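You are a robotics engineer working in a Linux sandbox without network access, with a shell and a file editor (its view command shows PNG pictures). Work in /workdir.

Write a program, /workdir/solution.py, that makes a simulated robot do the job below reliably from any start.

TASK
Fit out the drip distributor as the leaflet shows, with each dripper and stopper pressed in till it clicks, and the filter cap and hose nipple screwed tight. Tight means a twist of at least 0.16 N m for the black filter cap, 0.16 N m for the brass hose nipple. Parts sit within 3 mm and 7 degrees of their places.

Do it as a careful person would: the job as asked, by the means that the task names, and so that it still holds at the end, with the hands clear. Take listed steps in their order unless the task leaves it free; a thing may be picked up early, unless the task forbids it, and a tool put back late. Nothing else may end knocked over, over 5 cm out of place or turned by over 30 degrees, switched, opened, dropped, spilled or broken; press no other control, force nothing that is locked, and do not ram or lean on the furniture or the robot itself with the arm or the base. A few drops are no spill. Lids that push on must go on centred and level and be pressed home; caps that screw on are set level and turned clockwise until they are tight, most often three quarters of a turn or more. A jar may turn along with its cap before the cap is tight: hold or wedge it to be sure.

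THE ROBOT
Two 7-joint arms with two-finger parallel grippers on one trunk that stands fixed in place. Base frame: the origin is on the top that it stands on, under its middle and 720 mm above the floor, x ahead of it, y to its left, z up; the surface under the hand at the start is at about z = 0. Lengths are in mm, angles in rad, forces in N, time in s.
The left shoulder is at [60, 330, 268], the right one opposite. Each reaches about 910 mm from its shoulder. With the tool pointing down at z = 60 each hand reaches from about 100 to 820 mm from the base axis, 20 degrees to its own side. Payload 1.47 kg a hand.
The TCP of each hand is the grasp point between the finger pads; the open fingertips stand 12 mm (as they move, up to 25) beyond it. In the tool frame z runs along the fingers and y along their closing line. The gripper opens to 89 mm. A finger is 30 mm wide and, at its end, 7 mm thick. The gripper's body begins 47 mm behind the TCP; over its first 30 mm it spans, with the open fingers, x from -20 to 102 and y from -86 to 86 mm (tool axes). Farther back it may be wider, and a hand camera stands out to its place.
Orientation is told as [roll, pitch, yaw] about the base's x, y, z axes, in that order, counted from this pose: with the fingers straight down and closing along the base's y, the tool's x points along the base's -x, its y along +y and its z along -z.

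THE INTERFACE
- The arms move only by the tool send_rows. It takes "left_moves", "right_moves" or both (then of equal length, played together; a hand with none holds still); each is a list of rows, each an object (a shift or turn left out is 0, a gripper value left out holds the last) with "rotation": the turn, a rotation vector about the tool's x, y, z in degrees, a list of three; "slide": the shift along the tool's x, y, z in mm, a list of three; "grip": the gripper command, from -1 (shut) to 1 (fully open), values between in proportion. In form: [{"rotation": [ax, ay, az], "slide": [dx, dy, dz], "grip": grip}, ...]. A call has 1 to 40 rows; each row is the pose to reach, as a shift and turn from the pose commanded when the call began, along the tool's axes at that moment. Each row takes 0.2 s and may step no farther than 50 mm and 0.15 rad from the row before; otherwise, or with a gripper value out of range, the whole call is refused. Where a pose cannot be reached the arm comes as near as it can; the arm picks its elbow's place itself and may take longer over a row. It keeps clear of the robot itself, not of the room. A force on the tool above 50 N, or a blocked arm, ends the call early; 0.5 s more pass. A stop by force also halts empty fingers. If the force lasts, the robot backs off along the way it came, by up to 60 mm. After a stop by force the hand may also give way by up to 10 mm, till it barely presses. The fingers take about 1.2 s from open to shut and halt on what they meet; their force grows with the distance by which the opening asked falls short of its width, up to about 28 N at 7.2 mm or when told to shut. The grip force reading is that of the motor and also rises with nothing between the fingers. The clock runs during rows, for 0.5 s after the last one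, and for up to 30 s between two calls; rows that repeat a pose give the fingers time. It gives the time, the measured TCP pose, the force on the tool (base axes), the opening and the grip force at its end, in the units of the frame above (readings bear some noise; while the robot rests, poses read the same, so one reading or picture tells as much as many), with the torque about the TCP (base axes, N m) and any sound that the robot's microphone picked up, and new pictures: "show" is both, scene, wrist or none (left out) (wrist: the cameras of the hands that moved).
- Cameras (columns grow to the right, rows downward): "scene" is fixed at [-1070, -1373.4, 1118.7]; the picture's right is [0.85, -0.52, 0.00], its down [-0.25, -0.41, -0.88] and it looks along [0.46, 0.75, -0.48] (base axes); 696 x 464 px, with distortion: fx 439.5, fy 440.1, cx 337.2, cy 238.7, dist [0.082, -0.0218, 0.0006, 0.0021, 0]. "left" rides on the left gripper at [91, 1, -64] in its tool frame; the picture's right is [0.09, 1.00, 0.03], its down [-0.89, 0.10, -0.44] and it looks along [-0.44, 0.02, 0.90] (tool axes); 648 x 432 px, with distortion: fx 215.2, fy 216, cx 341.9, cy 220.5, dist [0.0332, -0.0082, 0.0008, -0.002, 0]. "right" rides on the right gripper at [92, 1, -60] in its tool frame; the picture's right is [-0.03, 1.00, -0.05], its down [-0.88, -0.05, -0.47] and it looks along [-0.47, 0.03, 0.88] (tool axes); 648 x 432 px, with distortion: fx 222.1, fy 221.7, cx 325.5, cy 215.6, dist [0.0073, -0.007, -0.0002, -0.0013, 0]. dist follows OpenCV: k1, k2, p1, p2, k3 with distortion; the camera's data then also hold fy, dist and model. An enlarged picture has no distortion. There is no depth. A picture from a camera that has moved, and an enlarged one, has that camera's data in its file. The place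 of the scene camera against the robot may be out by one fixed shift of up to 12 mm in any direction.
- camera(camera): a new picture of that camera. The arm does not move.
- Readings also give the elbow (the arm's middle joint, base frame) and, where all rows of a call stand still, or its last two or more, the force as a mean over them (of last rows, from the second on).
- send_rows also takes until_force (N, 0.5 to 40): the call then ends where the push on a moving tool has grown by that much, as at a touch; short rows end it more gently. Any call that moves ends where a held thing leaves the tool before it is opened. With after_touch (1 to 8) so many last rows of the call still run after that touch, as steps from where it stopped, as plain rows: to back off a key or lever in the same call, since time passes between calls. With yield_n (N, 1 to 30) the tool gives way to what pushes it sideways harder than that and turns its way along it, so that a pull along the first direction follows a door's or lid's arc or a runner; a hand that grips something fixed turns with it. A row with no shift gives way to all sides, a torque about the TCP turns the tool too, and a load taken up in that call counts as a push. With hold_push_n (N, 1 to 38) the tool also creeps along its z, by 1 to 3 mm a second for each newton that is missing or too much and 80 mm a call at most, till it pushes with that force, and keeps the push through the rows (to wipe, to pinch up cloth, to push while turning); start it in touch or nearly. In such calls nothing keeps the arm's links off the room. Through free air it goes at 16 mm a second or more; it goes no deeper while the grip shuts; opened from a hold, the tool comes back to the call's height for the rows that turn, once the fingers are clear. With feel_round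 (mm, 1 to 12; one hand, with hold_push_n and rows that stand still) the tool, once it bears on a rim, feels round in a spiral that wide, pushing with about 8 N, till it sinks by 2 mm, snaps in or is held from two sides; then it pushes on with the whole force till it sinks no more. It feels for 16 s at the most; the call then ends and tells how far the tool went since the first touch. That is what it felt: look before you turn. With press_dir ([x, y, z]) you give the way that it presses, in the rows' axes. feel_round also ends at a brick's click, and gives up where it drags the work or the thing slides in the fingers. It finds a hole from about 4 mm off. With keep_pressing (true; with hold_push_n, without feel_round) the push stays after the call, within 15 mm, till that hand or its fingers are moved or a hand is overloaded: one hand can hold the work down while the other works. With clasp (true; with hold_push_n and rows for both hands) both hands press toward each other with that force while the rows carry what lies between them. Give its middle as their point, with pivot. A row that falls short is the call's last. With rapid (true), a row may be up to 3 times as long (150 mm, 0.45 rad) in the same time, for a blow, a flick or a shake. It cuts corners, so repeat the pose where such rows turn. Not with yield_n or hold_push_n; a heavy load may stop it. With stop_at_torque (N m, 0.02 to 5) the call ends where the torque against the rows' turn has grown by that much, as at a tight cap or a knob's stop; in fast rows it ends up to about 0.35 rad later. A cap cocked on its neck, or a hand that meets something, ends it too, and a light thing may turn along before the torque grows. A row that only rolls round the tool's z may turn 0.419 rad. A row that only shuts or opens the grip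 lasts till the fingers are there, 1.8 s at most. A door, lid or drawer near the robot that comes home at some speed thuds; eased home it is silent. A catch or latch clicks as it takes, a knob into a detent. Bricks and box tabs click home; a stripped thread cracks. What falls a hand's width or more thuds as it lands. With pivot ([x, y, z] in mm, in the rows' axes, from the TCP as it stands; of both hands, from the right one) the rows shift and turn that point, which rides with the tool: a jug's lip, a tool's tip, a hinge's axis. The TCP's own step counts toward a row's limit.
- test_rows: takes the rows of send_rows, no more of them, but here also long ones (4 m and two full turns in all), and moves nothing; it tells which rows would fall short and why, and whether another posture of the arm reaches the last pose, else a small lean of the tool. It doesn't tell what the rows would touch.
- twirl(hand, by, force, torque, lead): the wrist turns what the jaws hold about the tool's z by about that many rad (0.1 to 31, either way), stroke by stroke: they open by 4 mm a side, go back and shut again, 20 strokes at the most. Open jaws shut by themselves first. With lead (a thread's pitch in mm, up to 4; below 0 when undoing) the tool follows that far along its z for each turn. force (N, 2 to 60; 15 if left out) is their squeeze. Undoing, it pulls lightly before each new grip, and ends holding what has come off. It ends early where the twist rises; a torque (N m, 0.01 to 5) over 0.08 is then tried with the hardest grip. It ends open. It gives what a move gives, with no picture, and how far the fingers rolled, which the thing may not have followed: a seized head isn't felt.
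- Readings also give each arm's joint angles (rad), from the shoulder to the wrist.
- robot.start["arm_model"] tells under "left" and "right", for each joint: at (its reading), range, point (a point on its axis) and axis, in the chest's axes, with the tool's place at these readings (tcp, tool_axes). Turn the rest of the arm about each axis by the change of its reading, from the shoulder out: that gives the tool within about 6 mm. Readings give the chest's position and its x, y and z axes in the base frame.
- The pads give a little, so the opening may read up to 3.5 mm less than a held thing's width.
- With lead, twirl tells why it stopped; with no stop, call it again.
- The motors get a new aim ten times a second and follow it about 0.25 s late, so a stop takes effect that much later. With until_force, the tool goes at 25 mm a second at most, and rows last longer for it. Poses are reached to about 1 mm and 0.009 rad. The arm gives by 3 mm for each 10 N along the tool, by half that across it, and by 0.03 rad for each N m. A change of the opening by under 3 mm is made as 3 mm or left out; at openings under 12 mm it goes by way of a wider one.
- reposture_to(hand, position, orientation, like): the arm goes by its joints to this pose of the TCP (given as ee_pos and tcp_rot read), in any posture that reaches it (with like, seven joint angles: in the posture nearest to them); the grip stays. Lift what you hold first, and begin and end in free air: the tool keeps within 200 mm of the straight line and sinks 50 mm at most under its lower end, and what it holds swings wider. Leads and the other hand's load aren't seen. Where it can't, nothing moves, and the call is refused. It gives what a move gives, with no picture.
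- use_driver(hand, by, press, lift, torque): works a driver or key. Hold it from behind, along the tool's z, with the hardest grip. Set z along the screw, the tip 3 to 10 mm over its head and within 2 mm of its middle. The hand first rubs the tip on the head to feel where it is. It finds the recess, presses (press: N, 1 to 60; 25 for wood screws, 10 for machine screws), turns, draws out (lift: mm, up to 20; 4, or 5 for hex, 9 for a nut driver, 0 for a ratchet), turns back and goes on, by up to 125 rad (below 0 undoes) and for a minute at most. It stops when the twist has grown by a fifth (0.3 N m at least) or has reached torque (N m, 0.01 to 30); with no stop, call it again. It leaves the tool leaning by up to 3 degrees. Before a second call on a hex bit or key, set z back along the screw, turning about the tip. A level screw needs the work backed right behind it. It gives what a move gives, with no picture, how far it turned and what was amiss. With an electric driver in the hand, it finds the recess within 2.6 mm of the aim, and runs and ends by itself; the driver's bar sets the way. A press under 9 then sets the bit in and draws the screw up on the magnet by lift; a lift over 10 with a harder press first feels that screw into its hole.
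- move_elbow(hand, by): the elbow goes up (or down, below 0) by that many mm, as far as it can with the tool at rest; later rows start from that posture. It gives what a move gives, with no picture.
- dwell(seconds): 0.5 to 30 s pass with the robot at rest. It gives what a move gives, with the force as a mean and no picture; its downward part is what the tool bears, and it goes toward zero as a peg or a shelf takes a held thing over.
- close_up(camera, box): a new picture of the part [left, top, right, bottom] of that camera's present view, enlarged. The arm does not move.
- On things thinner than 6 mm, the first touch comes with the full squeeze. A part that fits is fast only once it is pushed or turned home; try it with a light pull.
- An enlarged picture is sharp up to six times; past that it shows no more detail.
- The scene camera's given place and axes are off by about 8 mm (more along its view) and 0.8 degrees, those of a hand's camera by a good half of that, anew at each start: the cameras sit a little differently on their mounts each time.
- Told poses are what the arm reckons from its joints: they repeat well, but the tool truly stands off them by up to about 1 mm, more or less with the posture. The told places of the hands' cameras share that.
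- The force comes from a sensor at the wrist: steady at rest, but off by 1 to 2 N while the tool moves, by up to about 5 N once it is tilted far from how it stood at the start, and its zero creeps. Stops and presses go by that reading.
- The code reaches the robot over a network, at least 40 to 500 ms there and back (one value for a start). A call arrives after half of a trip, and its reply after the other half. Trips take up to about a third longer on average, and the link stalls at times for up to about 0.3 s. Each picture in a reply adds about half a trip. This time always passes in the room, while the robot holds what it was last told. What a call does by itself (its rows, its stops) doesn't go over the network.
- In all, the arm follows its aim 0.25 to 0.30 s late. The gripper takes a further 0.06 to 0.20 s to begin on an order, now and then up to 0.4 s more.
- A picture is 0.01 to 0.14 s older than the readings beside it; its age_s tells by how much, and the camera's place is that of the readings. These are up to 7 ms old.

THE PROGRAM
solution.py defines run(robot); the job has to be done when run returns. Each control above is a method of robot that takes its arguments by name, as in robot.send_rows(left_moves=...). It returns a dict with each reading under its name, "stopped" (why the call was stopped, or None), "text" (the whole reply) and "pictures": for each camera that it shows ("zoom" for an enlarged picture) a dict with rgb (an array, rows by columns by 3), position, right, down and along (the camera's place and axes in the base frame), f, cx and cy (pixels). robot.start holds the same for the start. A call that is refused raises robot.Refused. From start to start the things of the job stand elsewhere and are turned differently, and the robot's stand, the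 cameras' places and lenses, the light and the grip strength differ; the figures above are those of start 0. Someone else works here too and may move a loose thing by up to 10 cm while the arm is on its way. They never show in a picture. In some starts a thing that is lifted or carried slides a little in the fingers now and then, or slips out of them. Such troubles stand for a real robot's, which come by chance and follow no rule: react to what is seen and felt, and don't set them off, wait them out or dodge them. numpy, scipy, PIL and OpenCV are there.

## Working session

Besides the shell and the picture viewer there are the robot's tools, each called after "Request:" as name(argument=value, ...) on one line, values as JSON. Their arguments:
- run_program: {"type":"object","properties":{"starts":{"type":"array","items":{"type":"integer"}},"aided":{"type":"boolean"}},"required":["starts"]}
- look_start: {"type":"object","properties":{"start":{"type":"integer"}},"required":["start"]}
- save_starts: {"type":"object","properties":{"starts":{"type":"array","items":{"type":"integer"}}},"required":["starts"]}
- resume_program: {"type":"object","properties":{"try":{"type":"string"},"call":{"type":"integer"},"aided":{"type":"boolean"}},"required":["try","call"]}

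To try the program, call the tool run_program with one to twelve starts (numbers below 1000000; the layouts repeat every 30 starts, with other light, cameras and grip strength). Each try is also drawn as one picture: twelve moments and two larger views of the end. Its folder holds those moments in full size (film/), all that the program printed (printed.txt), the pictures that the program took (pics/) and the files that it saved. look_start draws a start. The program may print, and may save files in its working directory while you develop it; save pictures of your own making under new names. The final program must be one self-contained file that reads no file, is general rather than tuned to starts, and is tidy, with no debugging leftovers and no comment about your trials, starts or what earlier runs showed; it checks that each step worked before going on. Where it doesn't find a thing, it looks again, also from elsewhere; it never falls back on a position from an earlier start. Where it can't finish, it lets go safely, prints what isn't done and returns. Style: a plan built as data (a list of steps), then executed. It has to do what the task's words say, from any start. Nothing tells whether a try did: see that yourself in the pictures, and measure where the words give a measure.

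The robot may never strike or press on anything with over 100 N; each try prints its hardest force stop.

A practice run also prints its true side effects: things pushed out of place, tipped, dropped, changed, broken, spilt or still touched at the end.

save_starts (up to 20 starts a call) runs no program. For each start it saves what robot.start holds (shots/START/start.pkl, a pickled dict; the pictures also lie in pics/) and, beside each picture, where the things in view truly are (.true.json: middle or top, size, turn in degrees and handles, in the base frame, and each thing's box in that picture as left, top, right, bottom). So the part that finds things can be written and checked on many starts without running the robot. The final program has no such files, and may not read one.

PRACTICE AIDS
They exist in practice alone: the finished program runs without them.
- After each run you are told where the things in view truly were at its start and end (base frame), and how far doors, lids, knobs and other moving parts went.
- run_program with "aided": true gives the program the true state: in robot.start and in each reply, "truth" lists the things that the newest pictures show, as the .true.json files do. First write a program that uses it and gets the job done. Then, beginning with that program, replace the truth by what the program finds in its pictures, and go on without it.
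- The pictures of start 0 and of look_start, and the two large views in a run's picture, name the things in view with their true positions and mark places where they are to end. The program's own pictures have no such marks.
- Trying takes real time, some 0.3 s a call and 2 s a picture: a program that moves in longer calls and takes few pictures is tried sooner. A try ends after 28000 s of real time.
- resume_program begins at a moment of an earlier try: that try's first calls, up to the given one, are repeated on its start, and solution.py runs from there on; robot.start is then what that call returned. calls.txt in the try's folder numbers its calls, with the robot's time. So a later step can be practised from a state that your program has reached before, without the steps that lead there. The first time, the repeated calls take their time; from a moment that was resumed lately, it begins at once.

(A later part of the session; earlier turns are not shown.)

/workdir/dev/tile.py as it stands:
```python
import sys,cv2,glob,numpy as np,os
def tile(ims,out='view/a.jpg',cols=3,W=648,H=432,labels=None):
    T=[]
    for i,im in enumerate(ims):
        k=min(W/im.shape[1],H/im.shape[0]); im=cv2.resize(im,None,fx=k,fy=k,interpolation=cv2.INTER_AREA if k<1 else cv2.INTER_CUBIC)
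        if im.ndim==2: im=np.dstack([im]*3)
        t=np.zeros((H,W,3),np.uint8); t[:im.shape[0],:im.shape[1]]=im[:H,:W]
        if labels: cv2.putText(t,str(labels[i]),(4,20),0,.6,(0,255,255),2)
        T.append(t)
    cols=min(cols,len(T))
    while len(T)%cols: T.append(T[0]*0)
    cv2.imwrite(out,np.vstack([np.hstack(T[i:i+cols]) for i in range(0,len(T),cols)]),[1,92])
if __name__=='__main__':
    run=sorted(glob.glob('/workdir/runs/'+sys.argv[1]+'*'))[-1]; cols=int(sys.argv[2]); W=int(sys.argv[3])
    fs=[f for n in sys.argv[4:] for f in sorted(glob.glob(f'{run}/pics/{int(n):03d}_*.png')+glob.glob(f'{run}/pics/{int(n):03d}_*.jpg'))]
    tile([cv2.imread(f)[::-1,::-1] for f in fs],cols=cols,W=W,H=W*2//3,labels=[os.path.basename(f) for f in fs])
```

View /workdir/view/a.jpg

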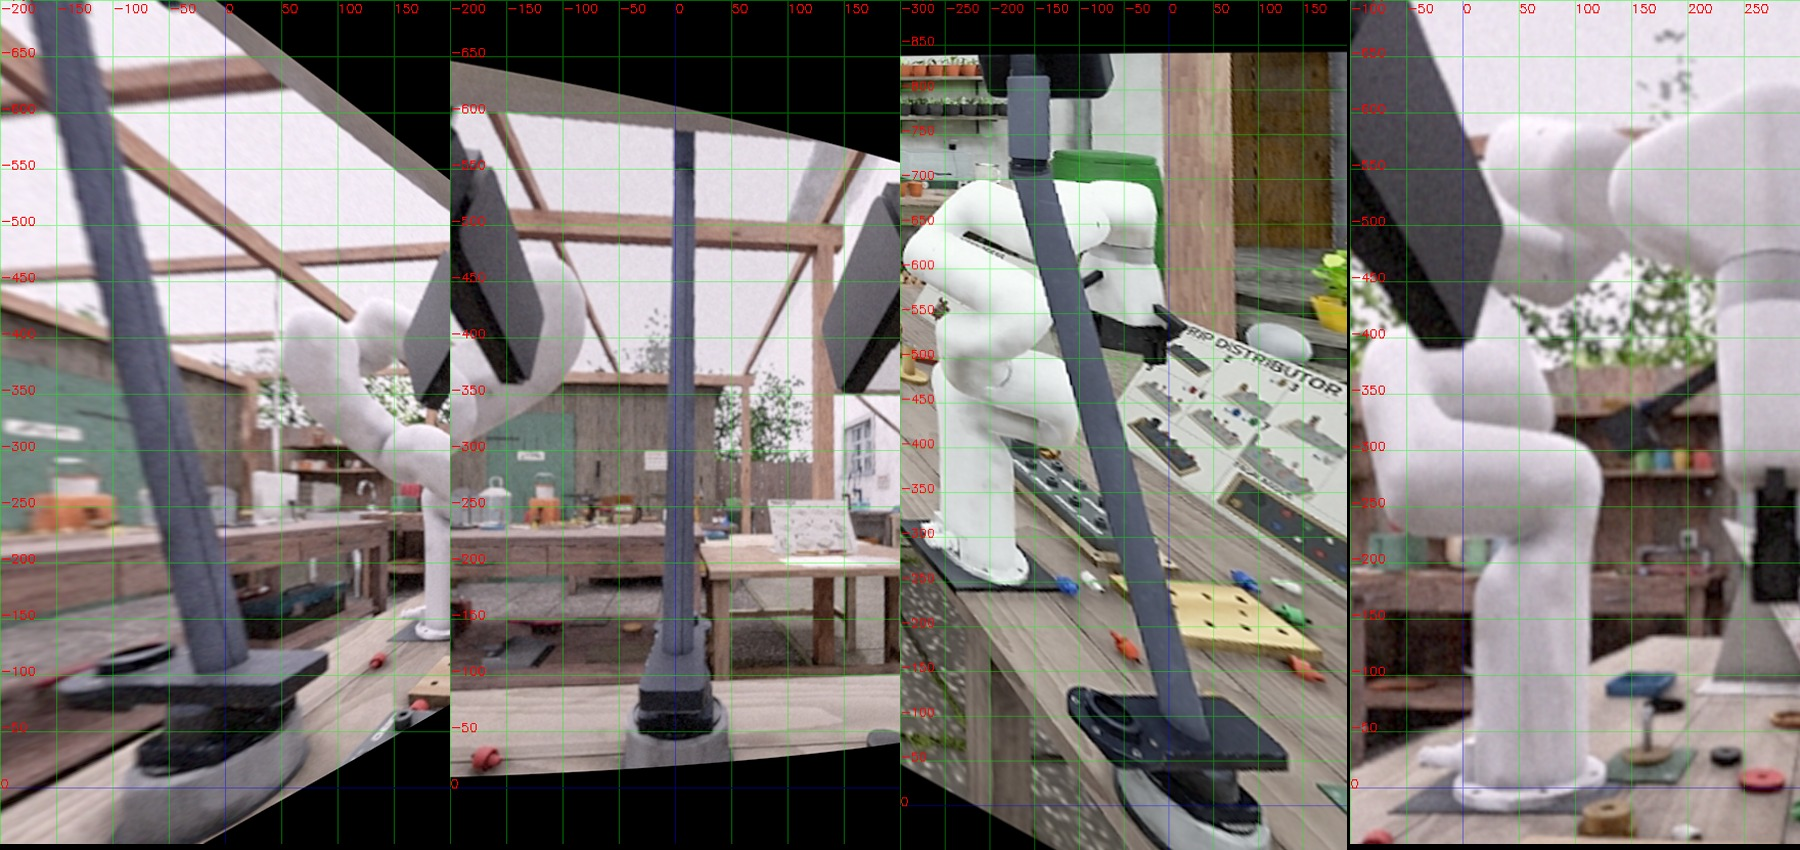

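```bash
cd /workdir; mkdir -p src; cat > src/00_head.py <<'E'
"""Fit out the drip distributor as its leaflet shows.

Lengths are in mm, forces in N.  Poses are 4x4 matrices in the base frame.  The plan
(PLAN, at the end of the file) is a list of steps that the Fitter carries out in order.
"""
import itertools
from dataclasses import dataclass, field, replace

import cv2
import numpy as np
from scipy import ndimage
from scipy.optimize import least_squares
from scipy.spatial import cKDTree
from scipy.spatial.transform import Rotation


class Trouble(Exception):
    """An action did not work; the step it belongs to may be tried again."""


# ---------------------------------------------------------------- geometry

UP = np.array([0.0, 0.0, 1.0])


def norm(v):
    return np.linalg.norm(v, axis=-1)


def unit(v):
    return v / np.maximum(norm(v), 1e-9)[..., None]


def pose(rotation=np.eye(3), position=(0.0, 0.0, 0.0)):
    result = np.eye(4)
    result[:3, :3], result[:3, 3] = rotation, position
    return result


def shifted(frame, by):
    return pose(frame[:3, :3], frame[:3, 3] + by)


def to_base(frame, points):
    return points @ frame[:3, :3].T + frame[:3, 3]


def to_local(frame, points):
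    return (points - frame[:3, 3]) @ frame[:3, :3]


def turn(vector):
    return Rotation.from_rotvec(vector).as_matrix()


def direction(heading, elevation=0.0):
    """Unit vector for a compass heading and an elevation, both in degrees."""
    h, e = np.radians([heading, elevation])
    return np.array([np.cos(h) * np.cos(e), np.sin(h) * np.cos(e), np.sin(e)])


def heading_of(vector):
    return float(np.degrees(np.arctan2(vector[1], vector[0])))


def elevation_of(vector):
    return float(np.degrees(np.arctan2(vector[2], norm(vector[:2]))))


def attitude(heading, lean=0.0):
    """Tool axes with the camera's side toward `heading`; a positive lean raises the camera."""
    return turn(UP * np.radians(heading)) @ turn([0, -np.radians(lean), 0]) @ np.diag([1.0, -1, -1])


def frame_along(axis, position):
    """A frame with z along `axis` and a level x."""
    x = direction(heading_of(axis) + 90)
    return pose(np.column_stack([x, np.cross(axis, x), axis]), position)


E
cat > src/10_kin.py <<'E'
# ---------------------------------------------------------------- the robot's shape

FULL_OPENING = 88.8
FINGER_HALF_WIDTH = 15.0
MAST = np.array([[0, 0, 25, 52], [40, 0, 85, 38], [-50, 0, 85, 42], [-130, 0, 850, 85]]
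                + [[15 - 0.27 * h, 0, 100 + h, 26] for h in range(0, 700, 40)], float)


def fingertip(opening):
    """How far the fingertips stand beyond the TCP; they swing on links of 55 mm."""
    return np.sqrt(55.0 ** 2 - (opening / 2 - 8.9) ** 2) - 30.0


def hand_boxes(opening, camera):
    """The hand as boxes (low corner, high corner) in tool axes, for the half with y >= 0."""
    y, tip, (cx, _, cz) = opening / 2, fingertip(opening), camera
    return np.array([
        [[-15, y, tip - 42], [15, y + 6.5, tip]],
        [[-9, y, tip - 45], [9, y + 13, tip - 8]],
        [[-15, y, -47], [15, y + 15, tip - 40]],
        [[-8, y, -50], [8, y + 30, tip - 48]],
        [[-8, y, -70], [8, y + 48, tip - 60]],
        [[-24, 0, -80], [33, 52, -46]],
        [[-38, 0, -180], [38, 54, -80]],
        [[-58, 0, -120], [-30, 19, -78]],
        [[30, 0, -128], [cx, 12, cz - 25]],
        [[cx - 22, 0, cz - 40], [cx + 10, 25, cz - 2]],
        [[cx, 0, cz - 40], [cx + 20, 25, cz - 14]],
        [[-42, 0, -290], [42, 42, -180]]])


def hand_balls(opening, camera):
    """The hand as balls (x, y, z, radius) in tool axes."""
    y, tip, (cx, cy, cz) = opening / 2, fingertip(opening), camera
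    half = [[0, y + 4, tip - 14, 19], [0, y + 6, tip - 38, 18], [0, y + 30, tip - 66, 18],
            [4, 22, -78, 38], [0, 18, -122, 42]]
    rest = [[-40, 0, -99, 29], [cx, cy, cz - 20, 30], [55, 0, -112, 15],
            [0, 0, -165, 44], [0, 0, -205, 44], [0, 0, -248, 46]]
    return np.array(half + [[x, -y, z, r] for x, y, z, r in half] + rest, float)


def ball_gap(a, b):
    """Least gap between two sets of balls, for each posture in a batch."""
    apart = norm(a[..., :, None, :3] - b[..., None, :, :3])
    return (apart - a[..., :, None, 3] - b[..., None, :, 3]).min(axis=(-1, -2))


class Chain:
    """Kinematics of one arm, for batches of postures."""

    def __init__(self, start, side):
        model = start["arm_model"][side]
        chest = pose(np.array(start["chest axes"]).T, start["chest position"])
        self.zero = np.array(model["at"])
        self.low, self.high = np.array(model["range"]).T
        self.points = to_base(chest, np.array(model["point"]))
        self.axes = unit(np.array(model["axis"]) @ chest[:3, :3].T)
        self.tool = chest @ pose(np.array(model["tool_axes"]).T, model["tcp"])
        self.cross = np.cross(np.eye(3), self.axes[:, None])
        self.column = np.array([[*self.points[0, :2], z, 54] for z in range(20, 270, 40)])
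        self.seeds = np.random.default_rng(0).uniform(
            [-2.4, -1.3, -0.2, 0.6, -3.0, -1.5, 0], [2.4, 1.5, 0.2, 3.1, 3.0, 2.9, 0], (60000, 7))
        self.seed_tree = cKDTree(self._key(self.forward(self.seeds)[0]))

    @staticmethod
    def _key(tools):
        return np.hstack([tools[:, :3, 3] / 200 - 1.2 * tools[:, :3, 2], tools[:, :3, 2]])

    def forward(self, postures):
        """Tool poses, joint points and joint axes."""
        angles = (np.atleast_2d(postures) - self.zero)[..., None, None]
        rotation, shift, points, axes = np.eye(3)[None], np.zeros((len(angles), 3)), [], []
        for i, cross in enumerate(self.cross):
            points.append(rotation @ self.points[i] + shift)
            rotation = rotation @ (np.eye(3) + np.sin(angles[:, i]) * cross
                                   + (1 - np.cos(angles[:, i])) * (cross @ cross))
            shift = points[-1] - rotation @ self.points[i]
            axes.append(rotation @ self.axes[i])
        motion = np.tile(np.eye(4), (len(angles), 1, 1))
        motion[:, :3, :3], motion[:, :3, 3] = rotation, shift
        return motion @ self.tool, np.stack(points, 1), np.stack(axes, 1)

    def follow(self, tools, postures, rounds=10, settle=0):
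        """Postures near the given ones that reach the tool poses, and which of them do."""
        postures = np.array(postures, float)
        for step in range(rounds):
            now, points, axes = self.forward(postures)
            twist = np.cross(now[:, :3, :3], tools[:, :3, :3], axis=1).sum(axis=2) / 2
            error = np.hstack([(tools[:, :3, 3] - now[:, :3, 3]) / 300, twist])
            lever = now[:, None, :3, 3] - points
            jac_t = np.concatenate([np.cross(axes, lever) / 300, axes], axis=2)
            jac = jac_t.transpose(0, 2, 1)
            pull = np.zeros_like(postures)
            if step < settle:
                pull = np.clip(postures, self.low + 0.4, self.high - 0.4) - postures
                pull[:, 2] = -0.2 * postures[:, 2]
            wanted = error[..., None] - jac @ pull[..., None]
            move = (jac_t @ np.linalg.solve(jac @ jac_t + 1e-3 * np.eye(6), wanted))[..., 0] + pull
            postures += move / np.maximum(1, np.abs(move).max(axis=1, keepdims=True) / 0.5)
        facing = (now[:, :3, :3] * tools[:, :3, :3]).sum(axis=(1, 2)) > 2.9
        return postures, (norm(error) < 2e-3) & facing & (self.slack(postures) > 0.1)

    def solve(self, tools, tries=5):
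        """Distinct postures for a batch of tool poses, with the index of the pose of each."""
        nearest = self.seed_tree.query(self._key(tools), tries)[1].ravel()
        index = np.repeat(np.arange(len(tools)), tries)
        postures, tools = self.seeds[nearest], tools[index]
        now, _, axes = self.forward(postures)
        have, want = now[:, :3, 0], tools[:, :3, 0]
        postures[:, 6] = np.arctan2((np.cross(have, want) * axes[:, 6]).sum(1), (have * want).sum(1))
        postures, _ = self.follow(tools, postures, rounds=5)
        postures = (postures + np.pi) % (2 * np.pi) - np.pi
        postures, good = self.follow(tools, postures, rounds=12, settle=8)
        postures, index = postures[good], index[good]
        first = np.unique(np.column_stack([index, np.round(postures[:, 4:] / 1.5)]), axis=0,
                          return_index=True)[1]
        return postures[first], index[first]

    def slack(self, postures):
        return np.minimum(postures - self.low, self.high - postures).min(axis=-1)

    def strain(self, postures):
        """How awkward postures are: near a joint's end, stretched, twisted or wrist in line."""
        return (6 * np.maximum(0, 0.45 - self.slack(postures)) + np.abs(postures[:, 2])
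                + 6 * np.maximum(0, 1.0 - postures[:, 3])
                + 4 * np.maximum(0, 0.4 - np.abs(postures[:, 5])))

    def balls(self, postures, hand):
        """Balls round the upper arm, the forearm with the wrist, and the hand."""
        tools, points, axes = self.forward(postures)
        shoulder, top, elbow, wrist = (points[:, i] for i in (1, 2, 3, 5))
        root = wrist + axes[:, 4] * ((elbow - wrist) * axes[:, 4]).sum(1, keepdims=True)
        motor = shoulder + 85 * axes[:, 1]
        upper = [(shoulder + 40 * axes[:, 1], 50)]
        upper += [(motor + t * (top - motor), 50) for t in np.linspace(0, 1, 6)]
        upper += [(elbow + side * axes[:, 3], 52) for side in (-50, 50)]
        fore = [(root + t * (wrist - root), 46) for t in np.linspace(0, 0.87, 8)]
        fore += [(wrist + side * axes[:, 5], 38) for side in (-38, 0, 38)]

        def stack(balls):
            return np.stack([np.column_stack([c, np.full(len(c), r)]) for c, r in balls], axis=1)

        held = [(tools[:, :3, :3] @ ball[:3] + tools[:, :3, 3], ball[3]) for ball in hand]
        return stack(upper), stack(fore), stack(held)


E
cat > src/20_cam.py <<'E'
# ---------------------------------------------------------------- cameras

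class View:
    """One picture of a hand camera, with its lens and its corrected place."""

    def __init__(self, picture, mount):
        self.rgb = np.ascontiguousarray(picture["rgb"])
        self.size = np.array(self.rgb.shape[1::-1])
        axes = np.column_stack([picture[key] for key in ("right", "down", "along")])
        self.told = pose(Rotation.from_matrix(axes).as_matrix(), picture["position"])
        self.focal = np.array([picture["f"], picture.get("fy", picture["f"])])
        self.centre = np.array([picture["cx"], picture["cy"]])
        self.distortion = np.array(picture.get("dist", np.zeros(5)))
        self.mount = mount

    @property
    def pose(self):
        return self.told @ self.mount.correction

    @property
    def tool(self):
        return self.told @ np.linalg.inv(self.mount.told)

    def _distort(self, flat):
        if not self.distortion.any():
            return flat
        k1, k2, p1, p2, k3 = self.distortion
        x, y = flat[..., 0], flat[..., 1]
        r2 = np.minimum(x * x + y * y, 4.0)
        gain = 1 + r2 * (k1 + r2 * (k2 + r2 * k3))
        return np.stack([x * gain + 2 * p1 * x * y + p2 * (r2 + 2 * x * x),
                         y * gain + 2 * p2 * x * y + p1 * (r2 + 2 * y * y)], axis=-1)

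    def project(self, points):
        local = to_local(self.pose, points)
        flat = np.clip(local[..., :2] / np.maximum(local[..., 2:], 1e-3), -5, 5)
        return self._distort(flat) * self.focal + self.centre

    def bearings(self, pixels):
        """Unit rays through pixels, in the camera's own axes."""
        flat = seen = (np.asarray(pixels, float) - self.centre) / self.focal
        for _ in range(6):
            flat = flat + seen - self._distort(flat)
        return unit(np.concatenate([flat, np.ones_like(flat[..., :1])], axis=-1))

    def on_level(self, pixels, z):
        """Where the rays through pixels meet the level z."""
        eye, rays = self.pose[:3, 3], self.bearings(pixels) @ self.pose[:3, :3].T
        return eye + rays * (z - eye[2]) / np.minimum(rays[..., 2:], -1e-3)

    def shows(self, points, border=0):
        pixels = self.project(points)
        return ((pixels >= border) & (pixels <= self.size - 1 - border)).all(axis=-1)

    def pixels_per_mm(self, point):
        return self.focal[0] / max(to_local(self.pose, point)[2], 1.0)


@dataclass
class Mount:
    """A camera's place on its hand as told, and the correction found for it."""
    told: np.ndarray = None
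    correction: np.ndarray = field(default_factory=pose)


def sample(image, pixels):
    """Bilinear samples of an image at a two-dimensional array of pixels."""
    return cv2.remap(image, pixels.astype(np.float32), None, cv2.INTER_LINEAR,
                     borderMode=cv2.BORDER_REPLICATE)


E
cat > src/50_arm.py <<'E'
# ---------------------------------------------------------------- moving an arm

class Arm:
    """One arm with its hand and camera; `readings` are shared with the other arm."""

    def __init__(self, robot, side, readings, room):
        self.robot, self.side, self.readings, self.room = robot, side, readings, room
        self.chain = Chain(robot.start, side)
        self.mount = Mount()
        self.lens = View(robot.start["pictures"][side], self.mount)
        self.mount.told = np.linalg.inv(self.tool) @ self.lens.told
        self.other = None
        self.load = np.zeros((0, 4))
        self.random = np.random.default_rng(1)

    def read(self, name):
        return np.array(self.readings[f"{self.side}_{name}"], float)

    @property
    def tool(self):
        rotation = Rotation.from_euler("xyz", self.read("tcp_rot")).as_matrix()
        return pose(rotation @ attitude(180), self.read("ee_pos"))

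    @property
    def posture(self):
        return self.read("joint angles")

    @property
    def opening(self):
        return float(self.read("width"))

    @property
    def camera(self):
        """The camera's pose in tool axes."""
        return self.mount.told @ self.mount.correction

    def call(self, control, **arguments):
        try:
            reply = getattr(self.robot, control)(**arguments)
        except self.robot.Refused as refusal:
            raise Trouble(f"{control} was refused: {refusal}") from refusal
        self.readings.update(reply)
        return reply

    # pictures

    def look(self):
        return View(self.call("camera", camera=self.side)["pictures"][self.side], self.mount)

    def close_up(self, point, span):
        """An enlarged picture that shows about `span` mm from top to bottom round a point."""
        self.lens.told = self.tool @ self.mount.told
        share = np.clip(span * self.lens.pixels_per_mm(point) / self.lens.size[1], 1 / 6, 0.9)
        half = self.lens.size * share / 2
        middle = np.clip(self.lens.project(point), half, self.lens.size - half)
        box = [int(round(v)) for v in (*(middle - half), *(middle + half))]
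        return View(self.call("close_up", camera=self.side, box=box)["pictures"]["zoom"], self.mount)

    # straight moves

    def send(self, rows, **options):
        return self.call("send_rows", **{f"{self.side}_moves": rows}, **options)

    def rows_to(self, target, step):
        way = np.linalg.inv(self.tool) @ target
        slide, spin = way[:3, 3], Rotation.from_matrix(way[:3, :3]).as_rotvec(degrees=True)
        count = int(np.clip(np.ceil(max(norm(slide) / step, norm(spin) / 7)), 1, 40))
        return [{"slide": (slide * t).tolist(), "rotation": (spin * t).tolist()}
                for t in np.arange(1, count + 1) / count]

    def move(self, target, step=25.0):
        """A straight move through free air."""
        reply = self.send(self.rows_to(target, step))
        if reply["stopped"] or norm(self.tool[:3, 3] - target[:3, 3]) > 5:
            raise Trouble(f"the {self.side} hand fell short: {reply['stopped'] or 'out of reach'}")

    def feel(self, target, force, step=4.0):
        """A straight move that ends at a touch; tells whether there was one."""
        return bool(self.send(self.rows_to(target, step), until_force=force)["stopped"])

    def grip(self, opening):
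        return self.send([{"grip": float(np.clip(2 * opening / FULL_OPENING - 1, -1, 1))}])

    # moves by the joints

    def balls(self, postures, opening=None):
        hand = hand_balls(self.opening if opening is None else opening, self.camera[:3, 3])
        return self.chain.balls(postures, np.vstack([hand, self.load]))

    def clearance(self, postures, opening=None, with_hand=True, other=None):
        """The least gap to the robot itself and to the room, for each posture."""
        upper, fore, hand = self.balls(postures, opening)
        other = self.other.balls(self.other.posture if other is None else other)
        fixed = np.vstack([MAST, self.other.chain.column] + [balls[0] for balls in other])
        outer = np.concatenate([fore[:, 5:], hand], axis=1)
        exposed = np.concatenate([upper[:, 4:], fore] + [hand] * with_hand, axis=1)
        return np.min([ball_gap(np.concatenate([upper, fore, hand], axis=1), fixed) - 5,
                       ball_gap(outer, self.chain.column), ball_gap(outer, upper[:, :5]) + 10,
                       self.room.ball_gap(exposed)], axis=0)

    def postures_for(self, tools, margin=10.0, **options):
        """Clear postures for a list of tool poses, with the index of the pose of each."""
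        postures, index = self.chain.solve(np.array(tools))
        clear = self.clearance(postures, **options) > margin if len(index) else []
        return postures[clear], index[clear]

    def _passable(self, start, end, margin):
        count = int(np.abs(end - start) @ [25, 25, 15, 20, 10, 10, 4]) + 3
        postures = np.linspace(start, end, count)
        return all(self.clearance(part).min() >= margin for part in (postures[1::5], postures))

    def _raised(self, posture):
        tool = self.chain.forward(posture)[0][0]
        tools = np.array([shifted(tool, UP * rise) for rise in (0, 50, 120, 240)])
        postures, good = self.chain.follow(tools, np.tile(posture, (len(tools), 1)))
        return [posture] + list(postures[1:][good[1:]])

    def _explore(self, start, goal, margin):
        """A way found by growing two random trees toward each other."""
        trees = [[[start]], [[goal]]]
        low = np.maximum(np.minimum(start, goal) - 0.9, self.chain.low + 0.1)
        high = np.minimum(np.maximum(start, goal) + 0.9, self.chain.high - 0.1)
        for attempt in range(500):
            tree, other = trees[attempt % 2], trees[1 - attempt % 2]
            aim = self.random.uniform(low, high)
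            branch = min(tree, key=lambda way: norm(way[-1] - aim))
            tip = branch[-1] + (aim - branch[-1]) * min(1.0, 0.7 / norm(aim - branch[-1]))
            if self._passable(branch[-1], tip, margin):
                tree.append(branch + [tip])
                rest = min(other, key=lambda way: norm(way[-1] - tip))
                if self._passable(tip, rest[-1], margin):
                    way = tree[-1] + rest[::-1]
                    return way[::-1] if attempt % 2 else way
        raise Trouble(f"no free way for the {self.side} arm")

    def way_to(self, goal):
        """Postures to pass, in straight lines of the joints, from here to the goal."""
        start = self.posture
        margin = min(14.0, self.clearance(np.array([start, goal])).min() - 2)
        pairs = itertools.product(enumerate(self._raised(start)), enumerate(self._raised(goal)))
        for (_, first), (_, last) in sorted(pairs, key=lambda pair: pair[0][0] + pair[1][0]):
            way = [start, first, last, goal]
            if all(self._passable(way[i], way[i + 1], margin) for i in (1, 0, 2)):
                break
        else:
            way = self._explore(start, goal, margin)
        short = [0]
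        while short[-1] < len(way) - 1:
            here = short[-1]
            short.append(next(i for i in range(len(way) - 1, here, -1)
                              if i == here + 1 or self._passable(way[here], way[i], margin)))
        return [way[i] for i in short]

    def _hop(self, start, end):
        """One move by the joints, in halves where the tool would swing wide or sag."""
        tools = self.chain.forward(np.linspace(start, end, 15))[0]
        track = tools[:, :3, 3]
        swing = norm(track - np.linspace(track[0], track[-1], 15)).max()
        if swing > 130 or track[:, 2].min() < min(track[0, 2], track[-1, 2]) - 25:
            self._hop(start, (start + end) / 2)
            return self._hop((start + end) / 2, end)
        angles = Rotation.from_matrix(tools[-1, :3, :3] @ attitude(180)).as_euler("xyz")
        reply = self.call("reposture_to", hand=self.side, position=track[-1].tolist(),
                          orientation=angles.tolist(), like=end.tolist())
        if reply["stopped"]:
            raise Trouble(f"the {self.side} arm was stopped: {reply['stopped']}")

    def travel(self, goal):
        if np.abs(goal - self.posture).max() > 0.02:
            way = self.way_to(goal)
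            for start, end in zip(way, way[1:]):
                self._hop(start, end)

    def travel_to_any(self, tools, extra_cost=None):
        """Go to the handiest of several tool poses; gives its index."""
        postures, index = self.postures_for(tools)
        if not len(index):
            raise Trouble(f"the {self.side} arm has no clear posture there")
        cost = self.chain.strain(postures) + 0.5 * np.abs(postures - self.posture).max(axis=1)
        best = np.argmin(cost if extra_cost is None else cost + np.asarray(extra_cost)[index])
        self.travel(postures[best])
        return index[best]

    def looking(self, eye, heading, slant=0.0):
        """The tool pose that puts the camera at `eye`, looking down but for a slant."""
        along = self.camera[:3, 2]
        rotation = attitude(heading, np.degrees(np.arctan2(-along[0], along[2])) - slant)
        return pose(rotation, eye - rotation @ self.camera[:3, 3])


E
cat > dev/x4.py <<'E'
import pickle,time
class Room:
    def ball_gap(self,b):
        return (b[...,2]-b[...,3]-305)[:,4:].min(1)
SURVEY=[(330,330,480,0),(400,70,480,-10),(170,70,480,-120),(420,580,480,-20),(280,800,480,90),(60,640,480,150)]
def run(robot):
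    t0=time.time()
    rd=dict(robot.start); room=Room()
    A={s:Arm(robot,s,rd,room) for s in('left','right')}; A['left'].other=A['right'];A['right'].other=A['left']
    for a in A.values():
        a.move(shifted(a.tool,UP*(400-a.tool[2,3])),40)
    D={'wide':{'left':[],'right':[]},'zoom':[],'finger':{'left':[],'right':[]},'start':{k:v for k,v in robot.start.items() if k!='truth'},'truth':{},'post':{'left':[],'right':[]}}
    def park(a,s): a.travel_to_any([pose(attitude(90*s),[60,s*680,420])])
    park(A['right'],-1)
    done={}
    for n,s in(('left',1),('right',-1)):
        a=A[n]
        for i,(x,y,z,h) in enumerate(SURVEY):
            eye=np.array([x,y*s,z]); a.travel_to_any([a.looking(eye,h*s)])
            v=a.look(); D['wide'][n].append(v); D['post'][n].append((A['left'].posture,A['right'].posture))
            T=rd['truth']; T=T['things'] if isinstance(T,dict) else T
            for t in T:
                k=(t['name'],tuple(np.round(np.array(t['centre'])/8))); D['truth'][k]=t
                c=np.array(t['centre'])
                if t['name'].split()[-1] in('dripper','stopper','nipple','filter','cap') and norm(c[:2]-eye[:2])<230 and done.get(k,0)<2:
                    done[k]=done.get(k,0)+1; D['zoom'].append((n,t,a.close_up(c,60)))
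            if i in(0,4):
                for sg in(-1,1): D['finger'][n].append(a.close_up(to_base(a.tool,np.array([0,sg*47,0.])),50))
        park(a,s)
    D['truth']=list(D['truth'].values())
    def raw(o):
        if isinstance(o,View): return dict(rgb=o.rgb,right=o.told[:3,0],down=o.told[:3,1],along=o.told[:3,2],position=o.told[:3,3],f=o.focal[0],fy=o.focal[1],cx=o.centre[0],cy=o.centre[1],dist=o.distortion)
        if isinstance(o,dict): return {k:raw(v) for k,v in o.items()}
        if isinstance(o,(list,tuple)): return [raw(v) for v in o]
        return o
    pickle.dump(raw(D),open('survey.pkl','wb')); print(round(time.time()-t0))
E
cat src/*.py dev/x4.py > solution.py
```

```text
(no output)
```

Request:
run_program(starts=[0,1], aided=true)

```text
start 0: the program ran to its end; ended at 55 s after 57 calls; force stops 0; side effects: none; picture: runs/009_start0/film.png
truly, at the start (base frame, mm): mesh filter middle [146.0, -143.0, 28.0], turned -177.0 degrees; red dripper middle [232.0, -726.0, 10.0], turned 132.0 degrees; green dripper middle [390.0, -518.0, 10.0], turned -103.0 degrees; white stopper middle [118.0, -653.0, 8.0], turned -164.0 degrees; red dripper middle [62.0, -598.0, 10.0], turned 45.0 degrees; blue dripper middle [406.0, -671.0, 10.0], turned -113.0 degrees; white stopper middle [463.0, -687.0, 8.0], turned -175.0 degrees; red dripper middle [192.0, -650.0, 12.0], turned -96.0 degrees; blue dripper middle [259.0, -545.0, 12.0], turned 175.0 degrees; black filter cap middle [164.0, -419.0, 20.0], turned 86.0 degrees; brass hose nipple middle [183.0, -299.0, 12.0], turned -159.0 degrees; pressing plate middle [245.0, -13.0, 48.0], turned -111.0 degrees; steel hoop middle [417.0, 14.0, 8.0], turned -38.0 degrees; brass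 spreader middle [327.0, -708.0, 10.0], turned -65.0 degrees; red yoke middle [303.0, 139.0, 8.0], turned 4.0 degrees
truly, at the end (base frame, mm): mesh filter middle [146.0, -143.0, 28.0], turned -177.0 degrees; red dripper middle [232.0, -726.0, 10.0], turned 132.0 degrees; green dripper middle [390.0, -518.0, 10.0], turned -103.0 degrees; white stopper middle [118.0, -653.0, 8.0], turned -164.0 degrees; red dripper middle [62.0, -598.0, 10.0], turned 45.0 degrees; blue dripper middle [406.0, -671.0, 10.0], turned -113.0 degrees; white stopper middle [463.0, -687.0, 8.0], turned -175.0 degrees; red dripper middle [192.0, -650.0, 12.0], turned -96.0 degrees; blue dripper middle [259.0, -545.0, 12.0], turned 175.0 degrees; black filter cap middle [164.0, -419.0, 20.0], turned 86.0 degrees; brass hose nipple middle [183.0, -299.0, 12.0], turned -159.0 degrees
52

start 1: the program ran to its end; ended at 52 s after 58 calls; force stops 0; side effects: none; picture: runs/009_start1/film.png
truly, at the start (base frame, mm): mesh filter middle [382.0, 399.0, 20.0], turned -13.0 degrees; red dripper middle [337.0, 148.0, 3.0], turned -39.0 degrees; green dripper middle [431.0, 221.0, 3.0], turned 143.0 degrees; white stopper middle [491.0, 269.0, 1.0], turned 131.0 degrees; red dripper middle [130.0, 172.0, 5.0], turned -56.0 degrees; blue dripper middle [143.0, 264.0, 5.0], turned 103.0 degrees; white stopper middle [193.0, 272.0, 1.0], turned 174.0 degrees; red dripper middle [402.0, 107.0, 3.0], turned -89.0 degrees; blue dripper middle [435.0, 275.0, 3.0], turned -96.0 degrees; black filter cap middle [240.0, 804.0, 12.0], turned 22.0 degrees; brass hose nipple middle [418.0, 562.0, 5.0], turned 112.0 degrees; pump piston leaflet middle [527.0, -41.0, 129.0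], turned -97.0 degrees; red valve disc middle [361.0, 32.0, -2.0], turned -150.0 degrees; black piston nut middle [328.0, -109.0, 0.0], turned -138.0 degrees; brass spreader middle [168.0, 98.0, 2.0], turned -157.0 degrees; new leather middle [329.0, -222.0, -1.0], turned -153.0 degrees
truly, at the end (base frame, mm): mesh filter middle [382.0, 399.0, 20.0], turned -13.0 degrees; red dripper middle [337.0, 148.0, 3.0], turned -39.0 degrees; green dripper middle [431.0, 221.0, 3.0], turned 143.0 degrees; white stopper middle [491.0, 269.0, 1.0], turned 131.0 degrees; red dripper middle [130.0, 172.0, 5.0], turned -56.0 degrees; blue dripper middle [143.0, 264.0, 5.0], turned 103.0 degrees; white stopper middle [193.0, 272.0, 1.0], turned 174.0 degrees; red dripper middle [402.0, 107.0, 3.0], turned -89.0 degrees; blue dripper middle [435.0, 275.0, 3.0], turned -96.0 degrees; black filter cap middle [240.0, 804.0, 12.0], turned 22.0 degrees; brass hose nipple middle [418.0, 562.0, 5.0], turned 112.0 degrees
50
```

```bash
cd /workdir; cat > dev/off.py <<'E'
import sys,glob,pickle,time,os,types
sys.path.insert(0,'/workdir/dev')
_src=''.join(open(f).read() for f in sorted(glob.glob('/workdir/src/*.py')))
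open(f'/tmp/sol_{os.getpid()}.py','w').write(_src)
S=types.ModuleType('sol'); sys.modules['sol']=S; exec(compile(_src,f'/tmp/sol_{os.getpid()}.py','exec'),S.__dict__)
globals().update({k:v for k,v in S.__dict__.items() if not k.startswith('__')})
from tile import tile
np.set_printoptions(precision=2,suppress=True,linewidth=170)
def surveys(): return sorted(glob.glob('/workdir/runs/*/survey.pkl'),key=sno)
def sno(f): return int(f.split('_start')[1].split('/')[0])
def load(f):
    if isinstance(f,int): f=[g for g in surveys() if sno(g)==f][-1]
    D=pickle.load(open(f,'rb')); st=D['start']; D['mount']={}; D['no']=sno(f)
    for s in('left','right'):
        m=Mount(); v=View(st['pictures'][s],m)
        m.told=np.linalg.inv(pose(Rotation.from_euler('xyz',st[s+'_tcp_rot']).as_matrix()@attitude(180),st[s+'_ee_pos']))@v.told
        D['mount'][s]=m; D['wide'][s]=[View(p,m) for p in D['wide'][s]]; D['finger'][s]=[View(p,m) for p in D['finger'][s]]
    D['zoom']=[(t,View(p,D['mount'][s])) for s,t,p in D['zoom']]
    D['table']=np.mean([t['centre'][2]-t['size'][2]/2 for t in D['truth'] if t.get('tilt')==0 and 'dripper' not in t['name'] and 'stopper' not in t['name']])
    return D
E
python3 -c "
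exec(open('dev/off.py').read())
D=load(1); print(len(D['zoom']),D['table'],[t['name'] for t in D['truth']])
tile([v.rgb[:,:,::-1] for s in('left','right') for v in D['wide'][s]]+[v.rgb[:,:,::-1] for v in D['finger']['left']],cols=4,W=480,H=320)"
```

```text
19 -6.083333333333333 ['mesh filter', 'red dripper', 'green dripper', 'white stopper', 'red dripper', 'blue dripper', 'white stopper', 'red dripper', 'blue dripper', 'black filter cap', 'brass hose nipple', 'pump piston leaflet', 'red valve disc', 'brass spreader', 'black piston nut', 'steel hoop', 'pressing plate', 'short wall', 'wire guard', 'split leather', 'new leather']
```

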